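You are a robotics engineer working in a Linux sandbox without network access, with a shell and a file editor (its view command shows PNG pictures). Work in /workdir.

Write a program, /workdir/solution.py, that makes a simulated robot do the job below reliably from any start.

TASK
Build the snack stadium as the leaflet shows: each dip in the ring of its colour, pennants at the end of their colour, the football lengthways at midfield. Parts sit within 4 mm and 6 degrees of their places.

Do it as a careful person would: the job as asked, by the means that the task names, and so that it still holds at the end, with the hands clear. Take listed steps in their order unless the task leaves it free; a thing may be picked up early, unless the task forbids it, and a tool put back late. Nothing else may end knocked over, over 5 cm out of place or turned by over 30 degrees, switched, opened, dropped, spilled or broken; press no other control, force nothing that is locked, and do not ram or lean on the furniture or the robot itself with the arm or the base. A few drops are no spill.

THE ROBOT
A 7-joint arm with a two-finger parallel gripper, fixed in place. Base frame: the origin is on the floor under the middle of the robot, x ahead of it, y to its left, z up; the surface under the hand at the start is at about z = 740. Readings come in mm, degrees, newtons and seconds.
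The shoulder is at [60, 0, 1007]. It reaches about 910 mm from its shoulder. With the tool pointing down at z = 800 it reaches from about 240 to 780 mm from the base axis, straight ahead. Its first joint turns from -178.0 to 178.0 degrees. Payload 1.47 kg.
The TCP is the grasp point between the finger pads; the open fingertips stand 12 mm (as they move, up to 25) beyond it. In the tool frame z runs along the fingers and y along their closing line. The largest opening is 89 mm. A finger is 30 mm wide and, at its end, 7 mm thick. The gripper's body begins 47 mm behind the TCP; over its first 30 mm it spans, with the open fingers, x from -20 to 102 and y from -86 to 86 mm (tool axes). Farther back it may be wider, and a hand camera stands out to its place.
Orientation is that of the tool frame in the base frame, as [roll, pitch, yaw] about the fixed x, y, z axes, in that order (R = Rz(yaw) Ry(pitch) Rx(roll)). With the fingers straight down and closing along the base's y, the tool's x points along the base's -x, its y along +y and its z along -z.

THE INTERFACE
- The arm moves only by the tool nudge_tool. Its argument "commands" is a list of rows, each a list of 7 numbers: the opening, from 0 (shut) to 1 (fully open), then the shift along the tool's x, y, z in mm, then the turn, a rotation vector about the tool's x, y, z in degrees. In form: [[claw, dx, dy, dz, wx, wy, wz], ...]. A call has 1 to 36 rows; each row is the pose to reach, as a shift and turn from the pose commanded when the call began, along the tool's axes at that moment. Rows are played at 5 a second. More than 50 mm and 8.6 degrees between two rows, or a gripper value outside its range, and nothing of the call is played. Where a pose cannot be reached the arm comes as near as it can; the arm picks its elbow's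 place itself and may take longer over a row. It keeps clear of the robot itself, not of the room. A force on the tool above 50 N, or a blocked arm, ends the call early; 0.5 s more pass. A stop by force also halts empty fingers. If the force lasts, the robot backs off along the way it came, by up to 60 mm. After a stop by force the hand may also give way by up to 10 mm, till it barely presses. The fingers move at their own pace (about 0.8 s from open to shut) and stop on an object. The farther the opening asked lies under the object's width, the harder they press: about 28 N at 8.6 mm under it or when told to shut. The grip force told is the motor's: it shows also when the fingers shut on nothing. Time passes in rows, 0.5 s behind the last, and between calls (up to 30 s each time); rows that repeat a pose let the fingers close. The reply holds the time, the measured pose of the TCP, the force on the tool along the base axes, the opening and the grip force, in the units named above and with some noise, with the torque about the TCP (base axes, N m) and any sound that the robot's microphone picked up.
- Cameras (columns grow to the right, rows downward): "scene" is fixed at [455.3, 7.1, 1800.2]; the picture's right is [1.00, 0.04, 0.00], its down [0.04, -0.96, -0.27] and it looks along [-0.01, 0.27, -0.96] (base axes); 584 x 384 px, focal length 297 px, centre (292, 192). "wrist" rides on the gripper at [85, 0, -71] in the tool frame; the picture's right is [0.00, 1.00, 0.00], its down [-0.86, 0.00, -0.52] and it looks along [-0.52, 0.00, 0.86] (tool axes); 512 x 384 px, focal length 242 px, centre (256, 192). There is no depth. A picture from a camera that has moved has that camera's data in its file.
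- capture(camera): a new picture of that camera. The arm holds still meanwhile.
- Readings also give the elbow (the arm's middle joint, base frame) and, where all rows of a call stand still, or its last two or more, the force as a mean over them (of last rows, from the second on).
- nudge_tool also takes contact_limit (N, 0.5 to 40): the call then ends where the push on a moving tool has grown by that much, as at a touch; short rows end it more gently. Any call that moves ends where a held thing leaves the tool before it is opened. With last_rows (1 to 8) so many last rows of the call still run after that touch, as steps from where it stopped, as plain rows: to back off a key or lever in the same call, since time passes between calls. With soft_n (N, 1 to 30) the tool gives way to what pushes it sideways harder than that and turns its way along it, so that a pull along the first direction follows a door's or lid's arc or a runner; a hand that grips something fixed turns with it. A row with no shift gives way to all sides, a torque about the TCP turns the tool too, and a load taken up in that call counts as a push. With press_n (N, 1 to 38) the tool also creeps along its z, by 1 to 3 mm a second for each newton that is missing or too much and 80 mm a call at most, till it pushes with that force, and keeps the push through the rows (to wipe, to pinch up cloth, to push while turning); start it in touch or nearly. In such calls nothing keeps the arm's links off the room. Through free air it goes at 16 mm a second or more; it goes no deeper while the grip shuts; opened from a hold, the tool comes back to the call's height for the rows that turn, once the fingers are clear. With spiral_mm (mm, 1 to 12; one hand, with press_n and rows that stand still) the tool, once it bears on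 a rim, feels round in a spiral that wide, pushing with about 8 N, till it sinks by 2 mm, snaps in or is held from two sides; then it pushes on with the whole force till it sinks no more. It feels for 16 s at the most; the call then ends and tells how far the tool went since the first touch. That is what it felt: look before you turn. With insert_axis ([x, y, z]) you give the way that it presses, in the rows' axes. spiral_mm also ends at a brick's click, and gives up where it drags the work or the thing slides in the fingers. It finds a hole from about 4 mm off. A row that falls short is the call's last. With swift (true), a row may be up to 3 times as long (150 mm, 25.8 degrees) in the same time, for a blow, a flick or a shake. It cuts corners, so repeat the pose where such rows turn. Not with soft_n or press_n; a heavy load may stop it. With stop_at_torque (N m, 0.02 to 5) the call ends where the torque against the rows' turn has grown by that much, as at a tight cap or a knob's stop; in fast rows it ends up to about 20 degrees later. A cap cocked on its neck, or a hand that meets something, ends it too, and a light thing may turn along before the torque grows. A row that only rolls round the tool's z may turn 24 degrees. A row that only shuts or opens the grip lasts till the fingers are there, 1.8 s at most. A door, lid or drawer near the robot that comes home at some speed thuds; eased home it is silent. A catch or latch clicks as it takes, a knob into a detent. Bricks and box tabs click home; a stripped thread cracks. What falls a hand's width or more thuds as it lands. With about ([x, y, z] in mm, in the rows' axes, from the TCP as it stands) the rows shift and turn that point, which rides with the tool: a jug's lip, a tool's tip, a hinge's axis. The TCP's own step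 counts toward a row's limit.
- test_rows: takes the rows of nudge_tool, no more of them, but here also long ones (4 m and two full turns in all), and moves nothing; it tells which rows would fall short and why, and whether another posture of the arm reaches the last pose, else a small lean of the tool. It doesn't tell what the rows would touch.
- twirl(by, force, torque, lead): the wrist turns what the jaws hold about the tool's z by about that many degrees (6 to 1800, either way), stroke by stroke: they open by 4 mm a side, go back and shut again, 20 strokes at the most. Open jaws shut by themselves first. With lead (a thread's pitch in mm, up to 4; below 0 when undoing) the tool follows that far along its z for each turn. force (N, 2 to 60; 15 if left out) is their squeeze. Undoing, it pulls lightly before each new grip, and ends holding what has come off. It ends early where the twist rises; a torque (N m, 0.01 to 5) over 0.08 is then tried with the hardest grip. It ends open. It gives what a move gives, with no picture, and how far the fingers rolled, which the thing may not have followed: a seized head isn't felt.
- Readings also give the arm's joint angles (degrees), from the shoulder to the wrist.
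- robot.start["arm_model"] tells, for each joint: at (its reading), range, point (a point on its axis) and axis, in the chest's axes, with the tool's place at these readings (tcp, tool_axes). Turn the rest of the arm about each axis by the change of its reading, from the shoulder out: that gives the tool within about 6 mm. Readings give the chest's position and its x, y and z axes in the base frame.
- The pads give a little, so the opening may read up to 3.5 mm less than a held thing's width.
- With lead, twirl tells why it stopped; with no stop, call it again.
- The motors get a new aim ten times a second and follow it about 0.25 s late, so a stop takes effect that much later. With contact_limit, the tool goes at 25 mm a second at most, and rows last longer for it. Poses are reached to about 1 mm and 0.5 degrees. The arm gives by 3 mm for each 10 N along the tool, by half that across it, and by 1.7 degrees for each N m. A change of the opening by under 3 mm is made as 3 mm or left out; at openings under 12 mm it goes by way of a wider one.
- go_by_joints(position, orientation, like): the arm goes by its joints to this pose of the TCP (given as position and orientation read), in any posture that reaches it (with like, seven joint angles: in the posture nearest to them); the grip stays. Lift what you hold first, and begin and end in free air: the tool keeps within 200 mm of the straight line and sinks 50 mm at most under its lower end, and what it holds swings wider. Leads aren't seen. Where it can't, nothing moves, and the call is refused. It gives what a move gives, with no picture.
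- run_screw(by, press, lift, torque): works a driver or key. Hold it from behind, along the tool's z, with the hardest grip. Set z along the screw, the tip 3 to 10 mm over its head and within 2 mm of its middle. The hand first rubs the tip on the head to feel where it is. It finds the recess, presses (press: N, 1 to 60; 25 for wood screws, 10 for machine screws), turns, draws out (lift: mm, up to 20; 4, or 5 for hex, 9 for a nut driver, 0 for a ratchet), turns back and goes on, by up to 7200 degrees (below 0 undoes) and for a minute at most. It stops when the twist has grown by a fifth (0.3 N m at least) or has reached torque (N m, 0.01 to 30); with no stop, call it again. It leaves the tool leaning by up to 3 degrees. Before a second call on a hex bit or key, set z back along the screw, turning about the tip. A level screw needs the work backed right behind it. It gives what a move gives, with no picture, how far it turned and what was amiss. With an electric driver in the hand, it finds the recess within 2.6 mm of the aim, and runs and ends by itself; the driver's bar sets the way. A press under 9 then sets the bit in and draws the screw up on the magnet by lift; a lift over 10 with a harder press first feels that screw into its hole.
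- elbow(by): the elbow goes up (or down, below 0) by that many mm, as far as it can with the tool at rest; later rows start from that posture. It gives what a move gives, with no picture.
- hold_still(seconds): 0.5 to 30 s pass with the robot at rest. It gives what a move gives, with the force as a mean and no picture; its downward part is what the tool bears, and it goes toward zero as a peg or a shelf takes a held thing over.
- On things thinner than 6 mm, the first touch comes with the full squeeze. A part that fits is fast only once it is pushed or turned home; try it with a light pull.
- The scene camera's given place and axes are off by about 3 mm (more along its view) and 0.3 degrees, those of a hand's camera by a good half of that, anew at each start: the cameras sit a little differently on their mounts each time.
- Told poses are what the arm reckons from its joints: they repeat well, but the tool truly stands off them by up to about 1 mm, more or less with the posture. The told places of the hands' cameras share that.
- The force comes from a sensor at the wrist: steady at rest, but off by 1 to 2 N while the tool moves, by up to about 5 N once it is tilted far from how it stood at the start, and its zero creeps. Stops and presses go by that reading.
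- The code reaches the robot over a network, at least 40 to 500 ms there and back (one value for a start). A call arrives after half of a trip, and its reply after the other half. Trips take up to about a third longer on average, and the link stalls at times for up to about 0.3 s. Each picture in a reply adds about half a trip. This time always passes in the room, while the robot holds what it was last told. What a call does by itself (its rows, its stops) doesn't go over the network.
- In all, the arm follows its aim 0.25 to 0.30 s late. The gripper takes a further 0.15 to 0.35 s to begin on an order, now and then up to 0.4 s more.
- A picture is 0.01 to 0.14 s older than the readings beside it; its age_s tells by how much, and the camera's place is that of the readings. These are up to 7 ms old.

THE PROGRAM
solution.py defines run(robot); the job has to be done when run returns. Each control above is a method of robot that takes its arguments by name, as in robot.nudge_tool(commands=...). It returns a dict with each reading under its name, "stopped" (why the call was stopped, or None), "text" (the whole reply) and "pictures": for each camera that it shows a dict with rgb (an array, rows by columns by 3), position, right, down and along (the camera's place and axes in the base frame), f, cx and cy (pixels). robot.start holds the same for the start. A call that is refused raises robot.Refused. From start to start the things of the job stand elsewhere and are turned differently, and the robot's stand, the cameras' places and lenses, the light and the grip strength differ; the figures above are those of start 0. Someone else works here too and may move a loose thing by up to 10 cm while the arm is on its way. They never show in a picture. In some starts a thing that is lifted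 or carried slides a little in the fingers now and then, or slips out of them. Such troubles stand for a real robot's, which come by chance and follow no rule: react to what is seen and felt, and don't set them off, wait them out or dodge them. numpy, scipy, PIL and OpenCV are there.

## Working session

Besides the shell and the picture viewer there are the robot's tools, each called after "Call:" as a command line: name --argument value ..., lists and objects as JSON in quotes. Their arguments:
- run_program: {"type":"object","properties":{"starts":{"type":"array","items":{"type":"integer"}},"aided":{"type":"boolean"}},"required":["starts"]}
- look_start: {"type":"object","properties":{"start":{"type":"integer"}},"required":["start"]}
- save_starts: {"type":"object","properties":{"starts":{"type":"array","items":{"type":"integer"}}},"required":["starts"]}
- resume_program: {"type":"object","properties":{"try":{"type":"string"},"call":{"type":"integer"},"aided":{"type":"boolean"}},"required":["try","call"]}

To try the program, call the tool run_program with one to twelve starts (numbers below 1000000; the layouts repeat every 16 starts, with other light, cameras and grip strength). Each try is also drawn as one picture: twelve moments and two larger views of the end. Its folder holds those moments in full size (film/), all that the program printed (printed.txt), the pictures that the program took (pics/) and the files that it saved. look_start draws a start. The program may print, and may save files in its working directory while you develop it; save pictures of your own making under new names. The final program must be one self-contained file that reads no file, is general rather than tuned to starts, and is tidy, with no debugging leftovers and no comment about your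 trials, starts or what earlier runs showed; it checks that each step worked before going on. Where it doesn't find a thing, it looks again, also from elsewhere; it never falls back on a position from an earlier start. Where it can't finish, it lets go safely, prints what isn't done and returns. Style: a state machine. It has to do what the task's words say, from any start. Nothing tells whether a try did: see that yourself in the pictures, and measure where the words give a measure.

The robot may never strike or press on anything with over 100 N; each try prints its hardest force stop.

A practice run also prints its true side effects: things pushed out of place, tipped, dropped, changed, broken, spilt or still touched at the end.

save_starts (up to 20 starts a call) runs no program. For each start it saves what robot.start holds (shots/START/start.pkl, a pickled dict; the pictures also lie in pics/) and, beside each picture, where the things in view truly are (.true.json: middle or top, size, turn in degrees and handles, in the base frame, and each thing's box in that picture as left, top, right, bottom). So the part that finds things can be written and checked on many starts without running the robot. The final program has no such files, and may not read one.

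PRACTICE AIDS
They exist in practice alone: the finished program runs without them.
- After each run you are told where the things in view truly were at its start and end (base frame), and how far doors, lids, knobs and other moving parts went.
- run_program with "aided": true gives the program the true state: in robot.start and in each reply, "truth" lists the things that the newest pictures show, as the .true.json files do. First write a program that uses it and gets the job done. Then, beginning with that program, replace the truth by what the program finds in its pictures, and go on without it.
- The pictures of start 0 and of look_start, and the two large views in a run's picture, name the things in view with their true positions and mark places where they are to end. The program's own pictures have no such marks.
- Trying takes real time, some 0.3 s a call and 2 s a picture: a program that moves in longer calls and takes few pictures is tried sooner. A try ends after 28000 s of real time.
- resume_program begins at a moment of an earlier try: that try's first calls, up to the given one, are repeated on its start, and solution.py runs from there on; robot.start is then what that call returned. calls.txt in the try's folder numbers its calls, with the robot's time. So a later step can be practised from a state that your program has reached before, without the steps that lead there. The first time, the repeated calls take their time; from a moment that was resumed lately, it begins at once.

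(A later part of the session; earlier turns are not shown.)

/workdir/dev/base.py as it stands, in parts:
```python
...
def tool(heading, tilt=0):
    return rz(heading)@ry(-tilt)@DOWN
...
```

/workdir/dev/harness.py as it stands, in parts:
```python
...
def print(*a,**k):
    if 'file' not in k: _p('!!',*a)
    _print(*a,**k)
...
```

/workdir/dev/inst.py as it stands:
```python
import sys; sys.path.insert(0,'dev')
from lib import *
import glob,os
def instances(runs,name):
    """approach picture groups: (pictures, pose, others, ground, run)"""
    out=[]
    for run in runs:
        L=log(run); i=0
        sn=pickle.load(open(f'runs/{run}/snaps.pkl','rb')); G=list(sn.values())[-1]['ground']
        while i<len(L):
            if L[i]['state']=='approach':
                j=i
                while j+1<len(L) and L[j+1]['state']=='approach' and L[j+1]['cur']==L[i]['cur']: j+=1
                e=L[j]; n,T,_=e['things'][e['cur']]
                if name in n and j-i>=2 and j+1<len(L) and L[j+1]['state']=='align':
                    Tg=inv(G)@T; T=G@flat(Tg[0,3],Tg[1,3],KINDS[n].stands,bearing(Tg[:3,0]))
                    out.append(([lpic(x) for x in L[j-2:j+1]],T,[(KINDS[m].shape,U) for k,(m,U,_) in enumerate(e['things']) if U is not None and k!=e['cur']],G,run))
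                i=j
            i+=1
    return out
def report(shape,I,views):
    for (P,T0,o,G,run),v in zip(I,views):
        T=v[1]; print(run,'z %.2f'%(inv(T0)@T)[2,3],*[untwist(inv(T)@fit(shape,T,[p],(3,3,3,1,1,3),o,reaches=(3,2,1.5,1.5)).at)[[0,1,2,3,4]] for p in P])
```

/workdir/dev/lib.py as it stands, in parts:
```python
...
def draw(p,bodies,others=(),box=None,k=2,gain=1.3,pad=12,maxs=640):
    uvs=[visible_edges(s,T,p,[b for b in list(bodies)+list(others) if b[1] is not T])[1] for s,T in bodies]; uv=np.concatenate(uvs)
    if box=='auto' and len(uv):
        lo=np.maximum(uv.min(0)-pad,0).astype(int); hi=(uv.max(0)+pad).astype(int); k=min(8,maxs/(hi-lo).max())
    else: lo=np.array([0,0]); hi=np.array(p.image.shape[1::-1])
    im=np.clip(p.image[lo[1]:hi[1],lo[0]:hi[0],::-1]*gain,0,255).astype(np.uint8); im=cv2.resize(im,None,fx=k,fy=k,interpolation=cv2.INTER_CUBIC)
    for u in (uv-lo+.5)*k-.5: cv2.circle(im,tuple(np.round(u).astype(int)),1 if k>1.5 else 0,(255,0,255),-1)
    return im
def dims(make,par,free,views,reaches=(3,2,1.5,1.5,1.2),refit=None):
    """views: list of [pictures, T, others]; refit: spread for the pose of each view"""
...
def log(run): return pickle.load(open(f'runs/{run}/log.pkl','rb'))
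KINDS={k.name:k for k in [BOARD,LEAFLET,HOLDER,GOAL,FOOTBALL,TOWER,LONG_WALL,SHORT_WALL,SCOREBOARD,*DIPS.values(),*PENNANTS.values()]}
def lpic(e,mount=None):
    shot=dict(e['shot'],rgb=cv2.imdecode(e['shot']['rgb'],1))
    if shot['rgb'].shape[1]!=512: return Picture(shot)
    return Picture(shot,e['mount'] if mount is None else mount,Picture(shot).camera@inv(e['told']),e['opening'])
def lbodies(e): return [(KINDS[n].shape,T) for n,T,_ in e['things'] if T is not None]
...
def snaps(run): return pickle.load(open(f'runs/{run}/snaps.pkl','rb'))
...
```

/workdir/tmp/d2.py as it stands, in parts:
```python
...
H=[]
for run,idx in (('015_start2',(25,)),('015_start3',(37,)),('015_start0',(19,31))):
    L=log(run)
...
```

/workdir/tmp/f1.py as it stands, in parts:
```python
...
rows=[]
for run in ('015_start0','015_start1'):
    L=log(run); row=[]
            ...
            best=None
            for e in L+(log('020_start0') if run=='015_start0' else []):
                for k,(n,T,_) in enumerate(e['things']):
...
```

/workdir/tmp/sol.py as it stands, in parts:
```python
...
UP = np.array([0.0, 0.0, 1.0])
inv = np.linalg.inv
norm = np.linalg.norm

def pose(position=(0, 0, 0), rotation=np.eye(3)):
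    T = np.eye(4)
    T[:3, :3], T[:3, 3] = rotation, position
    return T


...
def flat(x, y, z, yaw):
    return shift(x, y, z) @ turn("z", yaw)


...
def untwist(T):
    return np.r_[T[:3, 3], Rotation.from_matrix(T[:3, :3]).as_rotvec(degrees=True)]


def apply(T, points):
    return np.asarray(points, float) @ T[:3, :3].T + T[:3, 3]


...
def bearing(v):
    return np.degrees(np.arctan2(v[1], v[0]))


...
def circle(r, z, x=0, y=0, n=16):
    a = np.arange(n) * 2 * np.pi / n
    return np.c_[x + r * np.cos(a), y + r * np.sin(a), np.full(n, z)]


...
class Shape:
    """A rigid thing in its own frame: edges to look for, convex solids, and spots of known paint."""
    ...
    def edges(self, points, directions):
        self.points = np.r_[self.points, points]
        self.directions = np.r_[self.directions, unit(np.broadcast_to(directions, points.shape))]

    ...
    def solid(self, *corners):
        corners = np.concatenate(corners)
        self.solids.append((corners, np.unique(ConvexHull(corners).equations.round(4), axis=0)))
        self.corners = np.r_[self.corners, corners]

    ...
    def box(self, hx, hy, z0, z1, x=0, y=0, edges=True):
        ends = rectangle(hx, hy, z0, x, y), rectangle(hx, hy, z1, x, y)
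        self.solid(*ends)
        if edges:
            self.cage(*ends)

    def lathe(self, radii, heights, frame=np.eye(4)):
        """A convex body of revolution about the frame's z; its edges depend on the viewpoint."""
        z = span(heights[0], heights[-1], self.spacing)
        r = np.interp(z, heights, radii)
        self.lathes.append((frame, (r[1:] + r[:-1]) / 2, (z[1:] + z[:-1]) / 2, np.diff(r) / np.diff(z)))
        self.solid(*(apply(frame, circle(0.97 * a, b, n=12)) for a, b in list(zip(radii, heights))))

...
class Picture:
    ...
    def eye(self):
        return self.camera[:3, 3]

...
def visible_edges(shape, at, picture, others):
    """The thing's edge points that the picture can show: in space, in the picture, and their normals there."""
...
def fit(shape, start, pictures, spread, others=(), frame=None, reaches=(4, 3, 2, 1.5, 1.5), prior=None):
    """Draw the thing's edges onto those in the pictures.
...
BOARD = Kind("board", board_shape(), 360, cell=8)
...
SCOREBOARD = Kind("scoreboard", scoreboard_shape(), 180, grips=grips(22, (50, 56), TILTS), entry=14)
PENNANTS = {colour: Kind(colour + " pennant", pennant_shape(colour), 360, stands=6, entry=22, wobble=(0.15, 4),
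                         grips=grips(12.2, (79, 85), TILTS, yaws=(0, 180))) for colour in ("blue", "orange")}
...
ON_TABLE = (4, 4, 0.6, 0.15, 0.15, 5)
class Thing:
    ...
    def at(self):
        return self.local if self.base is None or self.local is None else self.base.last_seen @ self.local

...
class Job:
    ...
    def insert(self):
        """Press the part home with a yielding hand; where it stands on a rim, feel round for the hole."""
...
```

View /workdir/tmp/o.png

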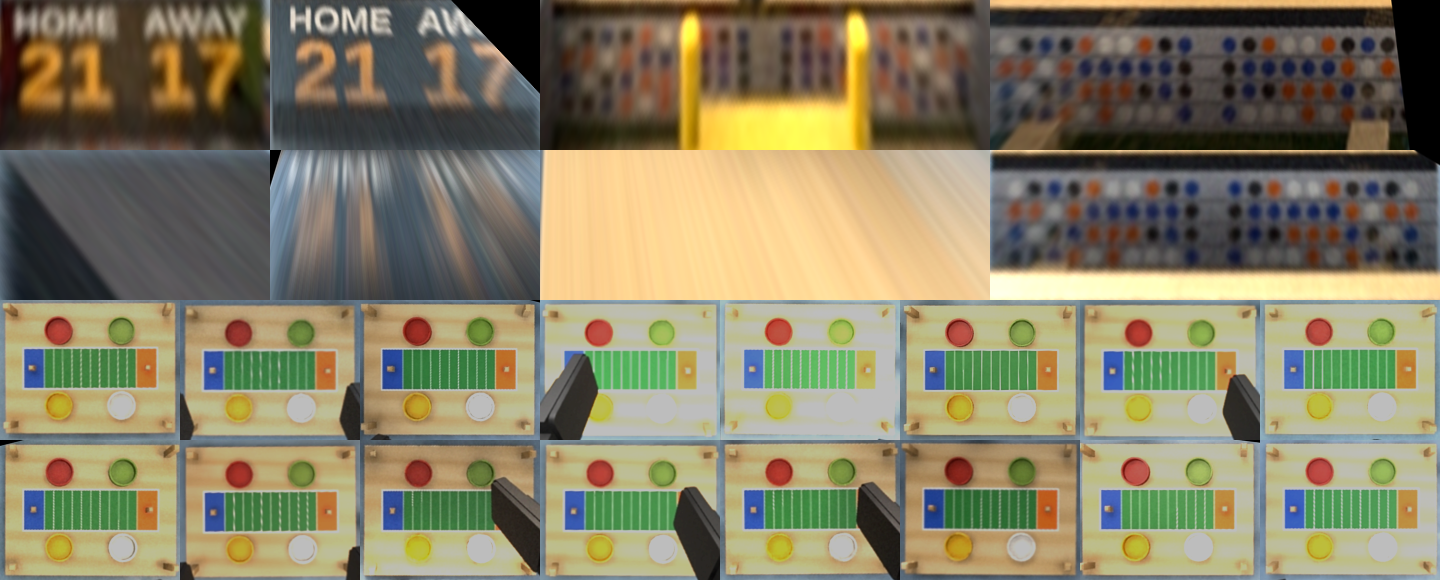

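View /workdir/tmp/e_all.png

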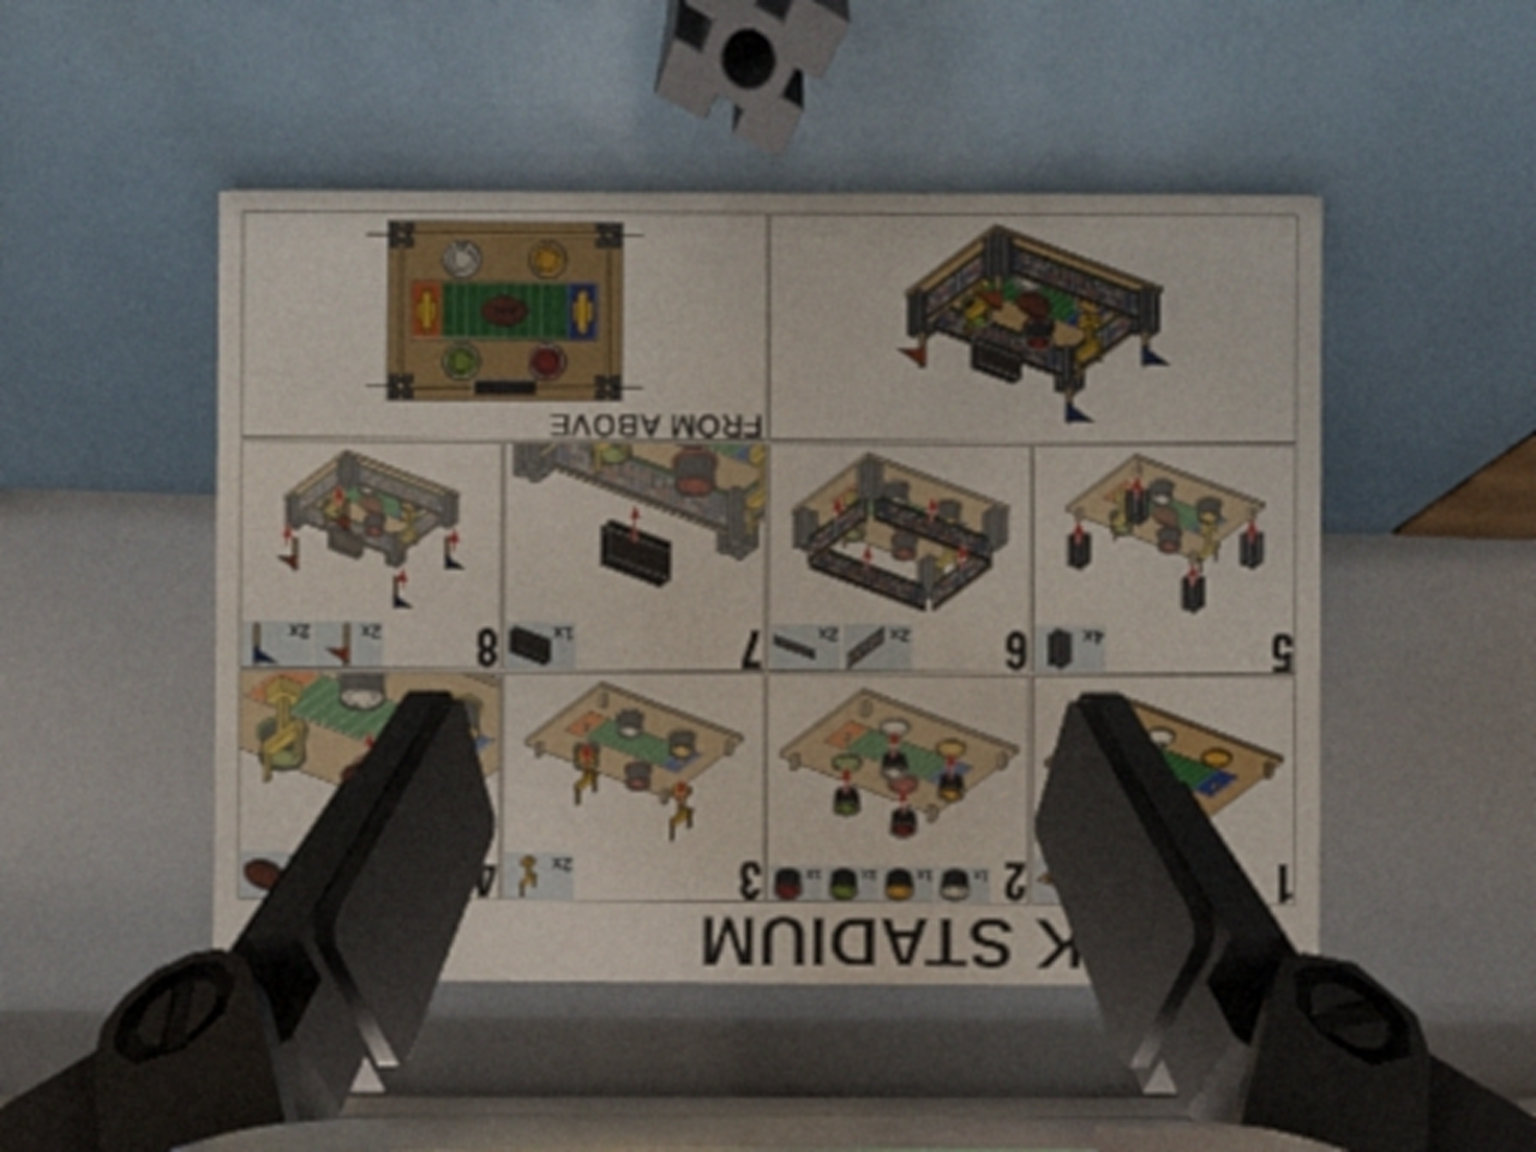

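```bash
cd /workdir; cat > tmp/d5.py <<'E'
import sys; sys.path.insert(0,'dev')
from inst import *
R=['020_start0']
def seg(s,a,b,n):
    a,b=np.array(a,float),np.array(b,float); s.edges(a+np.outer((np.arange(n)+1)/(n+1),b-a),b-a)
def make(r0,r1,z1,top,rt,fx,fz,f0,f1,ft):
    s=Shape(2)
    s.lathe([r0,r0],[1,56]); s.lathe([r1,r1],[58,86]); s.solids=[]; s.solid(circle(r0*.97,1),circle(r0*.97,top-.05))
    for r,z in ((r1,z1),(rt,top)):
        p=circle(r,z,n=20); s.edges(p,np.cross(UP,p-(0,0,z)))
    flag=np.array([(6,0,f0),(fx,0,fz),(6,0,f1)]); s.solid(flag+(0,ft,0),flag-(0,ft,0))
    for y in (-ft,ft): seg(s,flag[0]+(0,y,0),flag[1]+(0,y,0),20); seg(s,flag[1]+(0,y,0),flag[2]+(0,y,0),20)
    return s
I=instances(R,'pennant'); print(len(I))
L=log(R[0]); sn=snaps(R[0]); G=I[0][3]
par=dict(r0=5.9,r1=6.1,z1=57,top=87.5,rt=6.1,fx=49,fz=71.5,f0=57,f1=87.5,ft=1)
report(make(**par),I,[[P,fit(make(**par),T,P,(3,3,.1,.1,.1,3),o).at,o] for P,T,o,*_ in I])
V=[[P,T,o] for P,T,o,*_ in I]
H=[[[lpic(L[i])],lpic(L[i]).tool@L[i]['held'],[]] for i in (31,37,43,49)]
par=dims(make,par,list(par),V+H,reaches=(3,2,1.5,1.5,1.2,1.2),refit=(3,3,.1,.1,.1,5)); s=make(**par)
report(s,I,V)
for v in H: print(untwist(inv(v[0][0].tool)@fit(s,v[1],v[0],(3,.2,3,.15,3,4),frame=v[0][0].tool,reaches=(3,2,1.5,1.5)).at@inv(v[3])@v[0][0].tool))
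ims=[cv2.resize(draw(v[0][j],[(s,v[1])],v[2],box='auto',gain=1.3,maxs=500,pad=14),(400,400)) for v,j in ((V[0],0),(V[1],2),(H[1],0),(H[3],0))]
I=instances(R,'score'); P,T,o,*_=I[0]; s=SCOREBOARD.shape; T=fit(s,T,P,(3,3,.1,.1,.1,3),o).at; report(s,I,[[P,T,o]])
ims+=[cv2.resize(draw(p,[(s,T)],o,box='auto',gain=1.8,maxs=500,pad=14),(400,400)) for p in P]
p=lpic(L[25]); ims.append(cv2.resize(draw(p,[(s,p.tool@L[25]['held'])],o,box='auto',gain=1.8,maxs=500,pad=14),(400,400)))
cv2.imwrite('tmp/o2.png',np.vstack([np.hstack(ims[:4]),np.hstack(ims[4:])]))
E
python tmp/d5.py
```

```text
4
020_start0 z -0.01 [-0.03  0.12 -0.41  0.07 -0.09] [-0.75  0.02 -0.99  0.08  0.02] [-1.29  0.05 -1.09  0.01 -0.05]
020_start0 z 0.00 [-0.22 -0.06 -0.54  0.07 -0.  ] [-0.47  0.02 -0.8   0.1  -0.08] [-0.92  0.19 -0.6   0.02 -0.14]
020_start0 z -0.00 [ 0.11  0.11 -0.13  0.03 -0.06] [ 0.22 -0.33 -0.24 -0.18 -0.07] [-0.67 -0.04 -0.88 -0.03 -0.18]
020_start0 z -0.01 [ 0.26  0.03 -0.6   0.02  0.14] [ 0.4  -0.14 -0.68 -0.02 -0.02] [ 0.4  -0.04 -0.88 -0.07  0.12]
med 0.19 n 2516 r0=5.87(0.02) r1=6.01(0.02) z1=55.63(0.21) top=87.65(0.14) rt=6.08(0.03) fx=39.72(2.15) fz=74.63(1.37) f0=80.00(1.67) f1=84.52(1.50) ft=1.03(0.01)
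020_start0 z -0.01 [-0.08  0.07 -0.19  0.02  0.04] [-0.38 -0.   -0.62  0.07  0.01] [-0.87  0.03 -0.71 -0.01  0.11]
020_start0 z 0.01 [ 0.14  0.02 -0.06  0.11 -0.07] [-0.32  0.09 -0.45  0.11 -0.05] [-0.4   0.27 -0.74  0.03  0.09]
020_start0 z 0.00 [ 0.37  0.02  0.35 -0.03 -0.12] [ 0.03 -0.3   0.01 -0.18  0.04] [ 0.07 -0.1  -0.29 -0.07 -0.31]
020_start0 z -0.00 [ 0.35  0.12 -0.42  0.08 -0.01] [ 0.33 -0.12 -0.28 -0.   -0.17] [ 0.13 -0.04 -0.3  -0.08 -0.22]
[ 0.03  0.47 -0.32 -0.01 -0.3  -0.58]
[-0.53  0.09 -0.97 -0.01  0.75 -0.21]
[-0.35  0.15 -1.35  0.06  0.42 -0.41]
[ 1.03  0.13 -0.21  0.01 -0.44  0.06]
020_start0 z -0.02 [ 0.65  0.03 -2.45 -0.    0.08] [ 1.05  0.29 -2.23  0.05 -0.36] [ 1.23  0.3  -1.64 -0.03 -0.42]
```

View /workdir/tmp/o2.png

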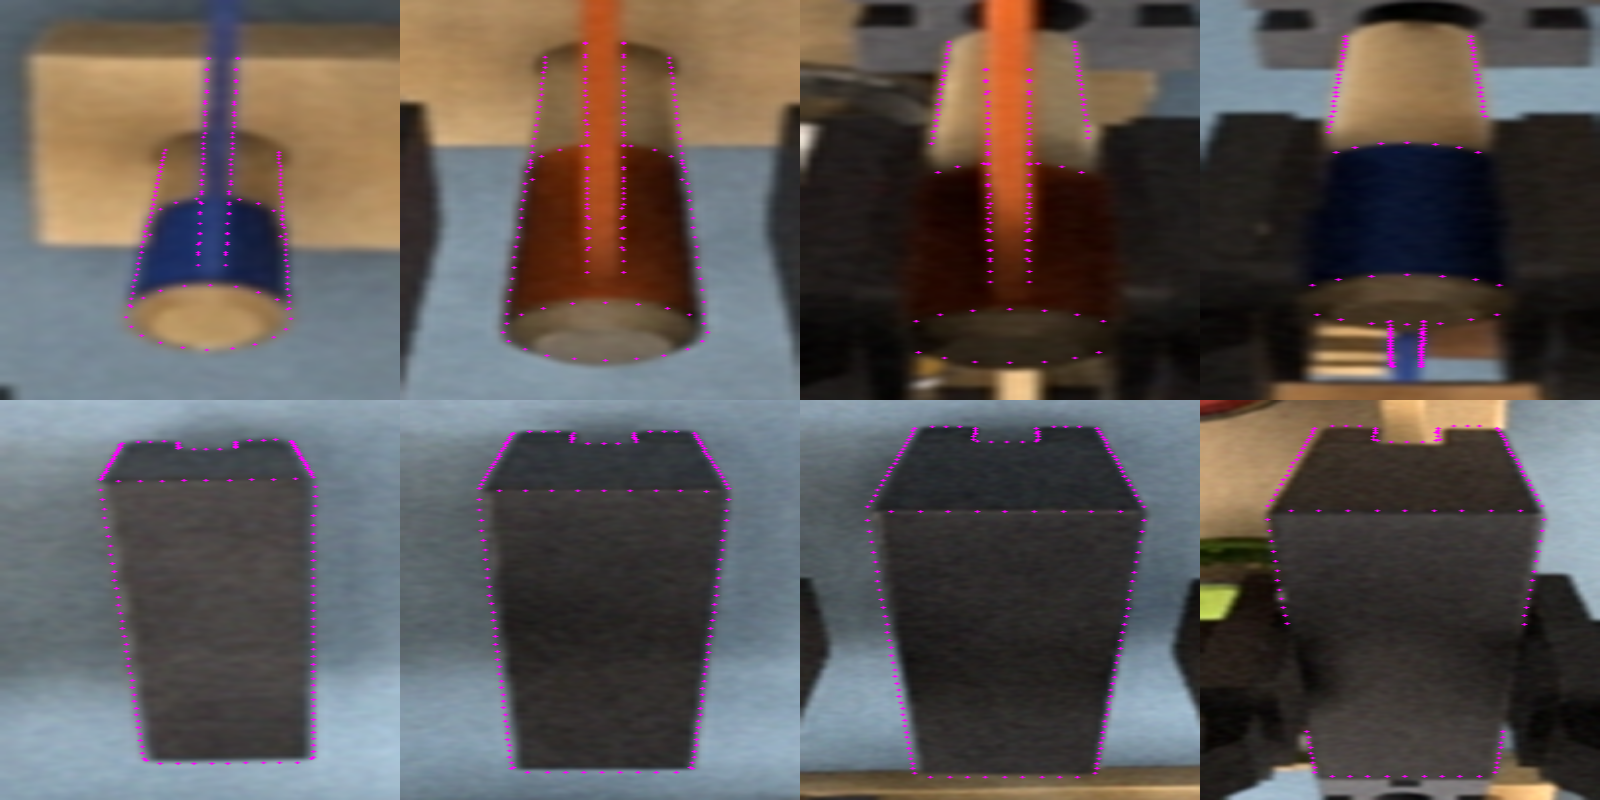

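```bash
cd /workdir; cat > tmp/d6.py <<'E'
import sys; sys.path.insert(0,'dev')
from inst import *
R=['020_start0']
def seg(s,a,b,n):
    a,b=np.array(a,float),np.array(b,float); s.edges(a+np.outer((np.arange(n)+1)/(n+1),b-a),b-a)
def make(r0,r1,z1,top,rt,zb,rb):
    s=Shape(2)
    s.lathe([r0,r0],[2,55]); s.lathe([r1,r1],[58,86]); s.solids=[]; s.solid(circle(r0*.97,zb+.5),circle(r0*.97,top-.05))
    for r,z in ((r1,z1),(rt,top),(rb,zb)):
        p=circle(r,z,n=20); s.edges(p,np.cross(UP,p-(0,0,z)))
    flag=np.array([(6,0,56),(49,0,71.5),(6,0,87)]); ft=1; s.solid(flag+(0,ft,0),flag-(0,ft,0))
    for y in (-ft,ft): seg(s,flag[0]+(0,y,0),flag[1]+(0,y,0),20); seg(s,flag[1]+(0,y,0),flag[2]+(0,y,0),20)
    return s
I=instances(R,'pennant'); L=log(R[0])
par=dict(r0=5.9,r1=6.0,z1=55.7,top=87.6,rt=6.1,zb=0,rb=5.9)
V=[[P,T,o] for P,T,o,*_ in I]
H=[[[lpic(L[i])],lpic(L[i]).tool@L[i]['held'],[]] for i in (30,31,36,37,42,43,48,49)]
par=dims(make,par,['r0','r1','z1','top','rt','zb'],V+H,reaches=(3,2,1.5,1.5,1.2,1.2),refit=(3,3,.1,.1,.1,5)); s=make(**par)
report(s,I,V)
for v in H: print(untwist(inv(v[0][0].tool)@fit(s,v[1],v[0],(3,.2,3,.15,3,4),frame=v[0][0].tool,reaches=(3,2,1.5,1.5)).at@inv(v[3])@v[0][0].tool))
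print('verify, z free')
for i in (32,38,44,50):
    e=L[i]; p=lpic(e); T=e['things'][e['cur']][1]; B=fit(BOARD.shape,e['things'][0][1],[p],ON_TABLE,lbodies(e)[1:]).at
    f=fit(s,T,[p],(3,3,3,.2,.2,3),[b for b in lbodies(e) if b[1] is not T]); print((inv(B)@f.at)[:3,3],f.support)
def make(hx,hy,h,sy,sh):
    s=Shape()
    sec=np.array([(0,hy,0),(0,hy,h),(0,-hy,h),(0,-hy,0),(0,-sy,0),(0,-sy,sh),(0,sy,sh),(0,sy,0)]); a,b=sec-(hx,0,0),sec+(hx,0,0)
    for q in (a,b):
        for k,n in enumerate((20,8,20,2,5,2,5,2)): seg(s,q[k],q[(k+1)%8],n)
    for p,q in zip(a,b): seg(s,p,q,30)
    s.box(hx,hy,sh,h,edges=False)
    for y in (-1,1): s.box(hx,(hy-sy)/2,0,sh,0,y*(hy+sy)/2,edges=False)
    return s
V=[[P,T,o] for P,T,o,*_ in instances(R,'score')]
for run in ('015_start0','015_start1','015_start2','015_start3'):
    M=log(run); last=M[-1]; G=list(snaps(run).values())[-1]['ground']
    k=[j for j,t in enumerate(last['things']) if t[0]=='scoreboard'][0]; T=last['things'][k][1]; Tg=inv(G)@T; T=G@flat(Tg[0,3],Tg[1,3],0,bearing(Tg[:3,0]))
    for e in M[20:]:
        if e['held'] is None and norm(np.array(e['shot']['position'])-T[:3,3])<270:
            p=lpic(e); o=[(KINDS[m].shape,U) for j,(m,U,_) in enumerate(e['things']) if U is not None and j!=k]
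            if len(visible_edges(SCOREBOARD.shape,T,p,o)[0])>130: V.append([[p],T,o])
print(len(V))
par=dims(make,dict(hx=45,hy=11,h=54,sy=3.7,sh=14),['hx','hy','h','sy','sh'],V,reaches=(3,2,1.5,1.5,1.2,1.2),refit=(3,3,.2,.1,.1,3)); report(make(**par),instances(R,'score'),V)
E
python tmp/d6.py
```

```text
med 0.22 n 2890 r0=5.99(0.02) r1=6.07(0.02) z1=54.35(0.25) top=87.13(0.15) rt=6.09(0.03) zb=1.98(0.45)
020_start0 z -0.00 [-1.39  0.13 -0.41  0.06  0.13] [-1.81  0.03 -0.79  0.08  0.17] [-2.21  0.02 -0.42 -0.02  0.02]
020_start0 z 0.00 [-1.23 -0.01 -0.3   0.11 -0.  ] [-1.69  0.01 -0.57  0.09  0.03] [-1.52  0.19 -0.2   0.02 -0.22]
020_start0 z 0.00 [-0.8   0.09  0.07  0.03 -0.04] [-1.16 -0.35 -0.16 -0.2   0.11] [-1.16  0.   -0.33  0.   -0.25]
020_start0 z 0.01 [ 1.76  0.07 -0.44  0.04 -0.21] [ 1.47 -0.   -0.    0.08 -0.08] [ 1.71 -0.06 -0.27 -0.09 -0.13]
[-1.66  0.64  0.51  0.01 -0.25 -0.76]
[ 0.91  0.31 -0.45  0.01  0.73 -0.17]
[ 0.04  0.19 -1.55 -0.02  0.18 -0.33]
[ 0.34  0.16 -0.95 -0.04  0.53 -0.29]
[ 0.52  0.23 -0.65  0.11  0.12 -0.49]
[-0.08  0.22 -1.53  0.1  -0.78 -0.52]
[ 0.05  0.11  0.09 -0.01 -0.22  0.04]
[ 0.39  0.13 -0.11 -0.02 -0.11  0.06]
verify, z free
[-149.79 -109.98   64.42] 0.9120836
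[ 150.21 -109.54   64.84] 0.86904764
[149.27 110.41  62.67] 0.6563859
[-150.94  110.43   61.6 ] 0.7905405
5
med 0.18 n 755 hx=44.55(0.07) hy=10.71(0.02) h=53.92(0.12) sy=3.62(0.06) sh=13.58(0.35)
020_start0 z -0.09 [ 0.01 -0.28 -0.13 -0.14  0.18] [-0.02  0.   -0.26 -0.    0.01] [ 0.14  0.04 -0.13 -0.02 -0.11]
```

```bash
cd /workdir; cat > tmp/d7.py <<'E'
import sys; sys.path.insert(0,'dev')
from inst import *
C=[]
for run in ('020_start0','015_start0','015_start1','015_start2','015_start3'):
    for i,e in enumerate(log(run)):
        shot=e['shot']; cam=pose(shot['position'],np.c_[shot['right'],shot['down'],shot['along']])
        for k,(n,T,_) in enumerate(e['things']):
            if 'penn' in n and 'holder' not in n and T is not None and k!=e['cur']:
                q=apply(inv(cam),apply(T,(20,0,70))); eye=apply(inv(T),cam[:3,3])-(20,0,70)
                if q[2]>50 and abs(q[0]/q[2])<.85 and -.6<q[1]/q[2]<.25: C.append((abs(eye[1])/norm(eye)**2,run,i,k,e))
C.sort(key=lambda c:-c[0]); ims=[]
for sc,run,i,k,e in C[:16:2]:
    p=lpic(e); T=e['things'][k][1]; s=PENNANTS['blue'].shape; o=[(KINDS[m].shape,U) for j,(m,U,_) in enumerate(e['things']) if U is not None and j!=k and j!=e['cur']]
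    T=fit(s,T,[p],(3,3,.3,.1,.1,2),o).at
    g=np.zeros((4,3)); g[:3,0]=T[:3,0]/5; g[:3,1]=-T[:3,2]/5; g[:3,2]=apply(T,(-15,0,100)); g[3,2]=1
    im=np.clip(cv2.warpPerspective(p.image,p.lens@inv(p.camera)[:3]@g,(400,400),flags=cv2.INTER_CUBIC|cv2.WARP_INVERSE_MAP)[...,::-1]*1.6,0,255).astype(np.uint8).copy()
    for x in range(-10,61,10):
        for z in range(30,100,10): cv2.circle(im,((x+15)*5,(100-z)*5),1,(255,255,255),-1)
    cv2.polylines(im,[((np.array([(6,57),(49,71.5),(6,87.5)])-(-15,100))*(5,-5)).astype(np.int32)],1,(255,0,255)); ims.append(im); print(run,i,k,apply(inv(T),p.eye))
cv2.imwrite('tmp/o2.png',np.vstack([np.hstack(ims[:4]),np.hstack(ims[4:])]))
E
python tmp/d7.py
```

```text
020_start0 29 10 [ 85.35  81.85 150.59]
020_start0 29 11 [ 84.91  40.38 150.58]
020_start0 41 10 [ 69.72 -41.37 163.12]
020_start0 28 10 [ 85.44  81.61 199.11]
015_start1 86 13 [ 47.59 122.89 238.12]
020_start0 21 13 [ -87.58 -120.68  217.21]
015_start0 61 11 [ 64.26 154.08 267.25]
015_start1 43 13 [ 15.97 163.43 289.57]
```

View /workdir/tmp/o2.png

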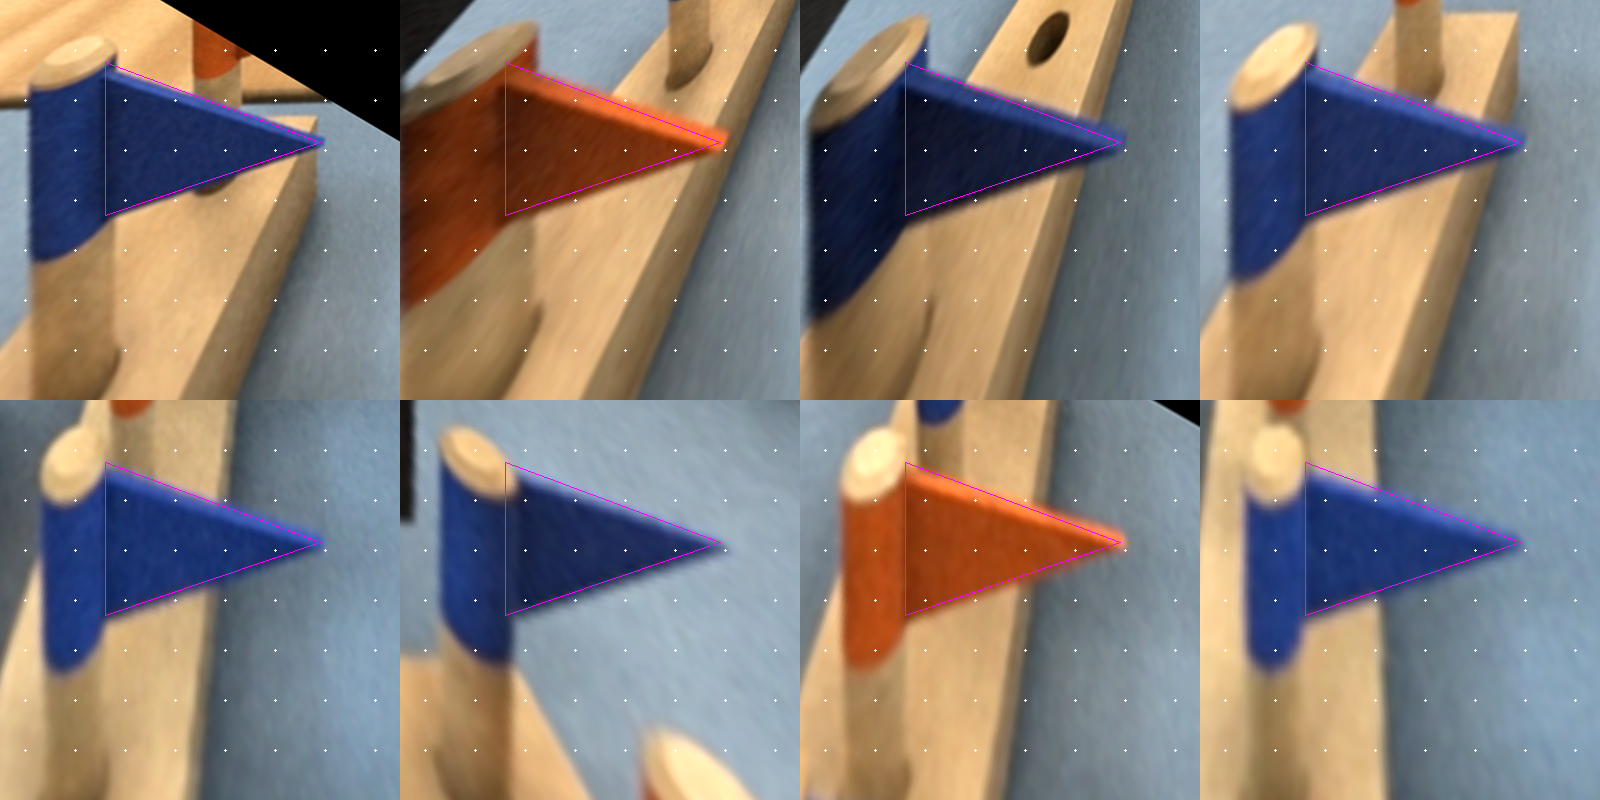

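```bash
cd /workdir; cat > tmp/d6.py <<'E'
import sys; sys.path.insert(0,'dev')
from inst import *
R=['020_start0']
def seg(s,a,b,n):
    a,b=np.array(a,float),np.array(b,float); s.edges(a+np.outer((np.arange(n)+1)/(n+1),b-a),b-a)
def make(r0,r1,z1,top,zb,rb,fx,fz,f0,f1,cap,rc):
    s=Shape(2)
    s.lathe([r0,r0],[2,55]); s.lathe([r1,r1],[58,86]); s.solids=[]; s.solid(circle(r0*.97,zb+.5),circle(r0*.97,top-.05),circle(rc,cap-.05))
    for r,z in ((r1,z1),(r1,top),(rb,zb),(rc,cap)):
        p=circle(r,z,n=20); s.edges(p,np.cross(UP,p-(0,0,z)))
    flag=np.array([(6,0,f0),(fx,0,fz),(6,0,f1)]); ft=1; s.solid(flag+(0,ft,0),flag-(0,ft,0))
    for y in (-ft,ft): seg(s,flag[0]+(0,y,0),flag[1]+(0,y,0),20); seg(s,flag[1]+(0,y,0),flag[2]+(0,y,0),20)
    return s
I=instances(R,'pennant'); L=log(R[0]); G=I[0][3]
par=dict(r0=5.9,r1=6.05,z1=56.5,top=87,zb=0,rb=5.9,fx=50.5,fz=71.5,f0=57,f1=86,cap=89,rc=4.2)
V=[]
for P,T,o,*_ in I:
    V.append([P,T,o])
N=len(V)
for P,T,o,*_ in I:
    for s_,U in o:
        if any(s_ is k.shape for k in PENNANTS.values()) and (inv(G)@U)[2,3]<20:
            Ug=inv(G)@U; V.append([P,G@flat(Ug[0,3],Ug[1,3],6,bearing(Ug[:3,0])),[b for b in o if b[1] is not U]+[(s_,T)]])
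par=dims(make,par,['r0','r1','z1','top','fx','fz','f0','f1','cap'],V,reaches=(3,2,1.5,1.5,1.2,1.2),refit=(3,3,.1,.1,.1,5)); s=make(**par)
report(s,I,V)
H=[[[lpic(L[i])],lpic(L[i]).tool@L[i]['held'],[]] for i in (30,31,36,37,42,43,48,49)]
for zb in (0,1.5,3):
  s=make(**dict(par,zb=zb)); print(zb,*[untwist(inv(v[0][0].tool)@fit(s,v[1],v[0],(3,.2,3,.15,3,4),frame=v[0][0].tool,reaches=(3,2,1.5,1.5)).at@inv(v[1])@v[0][0].tool)[[0,2,4]] for v in H[1::2]])
print('verify, z free')
for i in (32,38,44,50):
    e=L[i]; p=lpic(e); T=e['things'][e['cur']][1]; B=fit(BOARD.shape,e['things'][0][1],[p],ON_TABLE,lbodies(e)[1:]).at
    f=fit(s,T,[p],(3,3,3,.2,.2,3),[b for b in lbodies(e) if b[1] is not T]); print((inv(B)@f.at)[:3,3],f.support)
E
python tmp/d6.py
```

```text
med 0.23 n 4409 r0=5.80(0.02) r1=6.07(0.01) z1=54.56(0.10) top=86.90(0.08) fx=48.84(0.17) fz=70.18(0.16) f0=56.27(0.11) f1=84.71(0.08) cap=89.59(0.07)
020_start0 z -0.01 [-0.14  0.15 -0.26  0.09  0.02] [-0.25 -0.01 -0.15  0.06  0.01] [-0.84  0.03 -0.4   0.01 -0.02]
020_start0 z 0.01 [ 0.21 -0.15  0.24  0.02 -0.06] [-0.22 -0.07 -0.14  0.03 -0.04] [-0.04  0.16 -0.02  0.01 -0.17]
020_start0 z 0.01 [ 0.39  0.14  0.53  0.07 -0.06] [ 0.24 -0.18  0.46 -0.09 -0.08] [ 0.13  0.01  0.07  0.   -0.25]
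020_start0 z 0.01 [ 0.29 -0.06 -0.28 -0.04  0.04] [ 0.15 -0.24  0.17 -0.1  -0.11] [-0.31 -0.01  0.33 -0.06  0.1 ]
0 [ 0.05 -1.1   1.27] [ 0.66 -1.62  1.33] [ 0.92 -0.99  0.9 ] [ 0.84 -0.98 -0.85]
1.5 [-0.33 -1.13 -0.38] [ 0.68 -1.63  1.49] [ 0.82 -0.75  1.47] [ 0.49 -0.93 -0.  ]
3 [-0.56 -0.88  0.21] [ 0.7  -1.62  2.04] [ 1.   -1.17  0.43] [ 0.28 -0.73  0.61]
verify, z free
[-149.74 -110.02   64.58] 0.86506397
[ 150.44 -109.48   65.42] 0.8210526
[149.27 110.37  63.03] 0.5946524
[-150.67  110.41   62.25] 0.7311277
```

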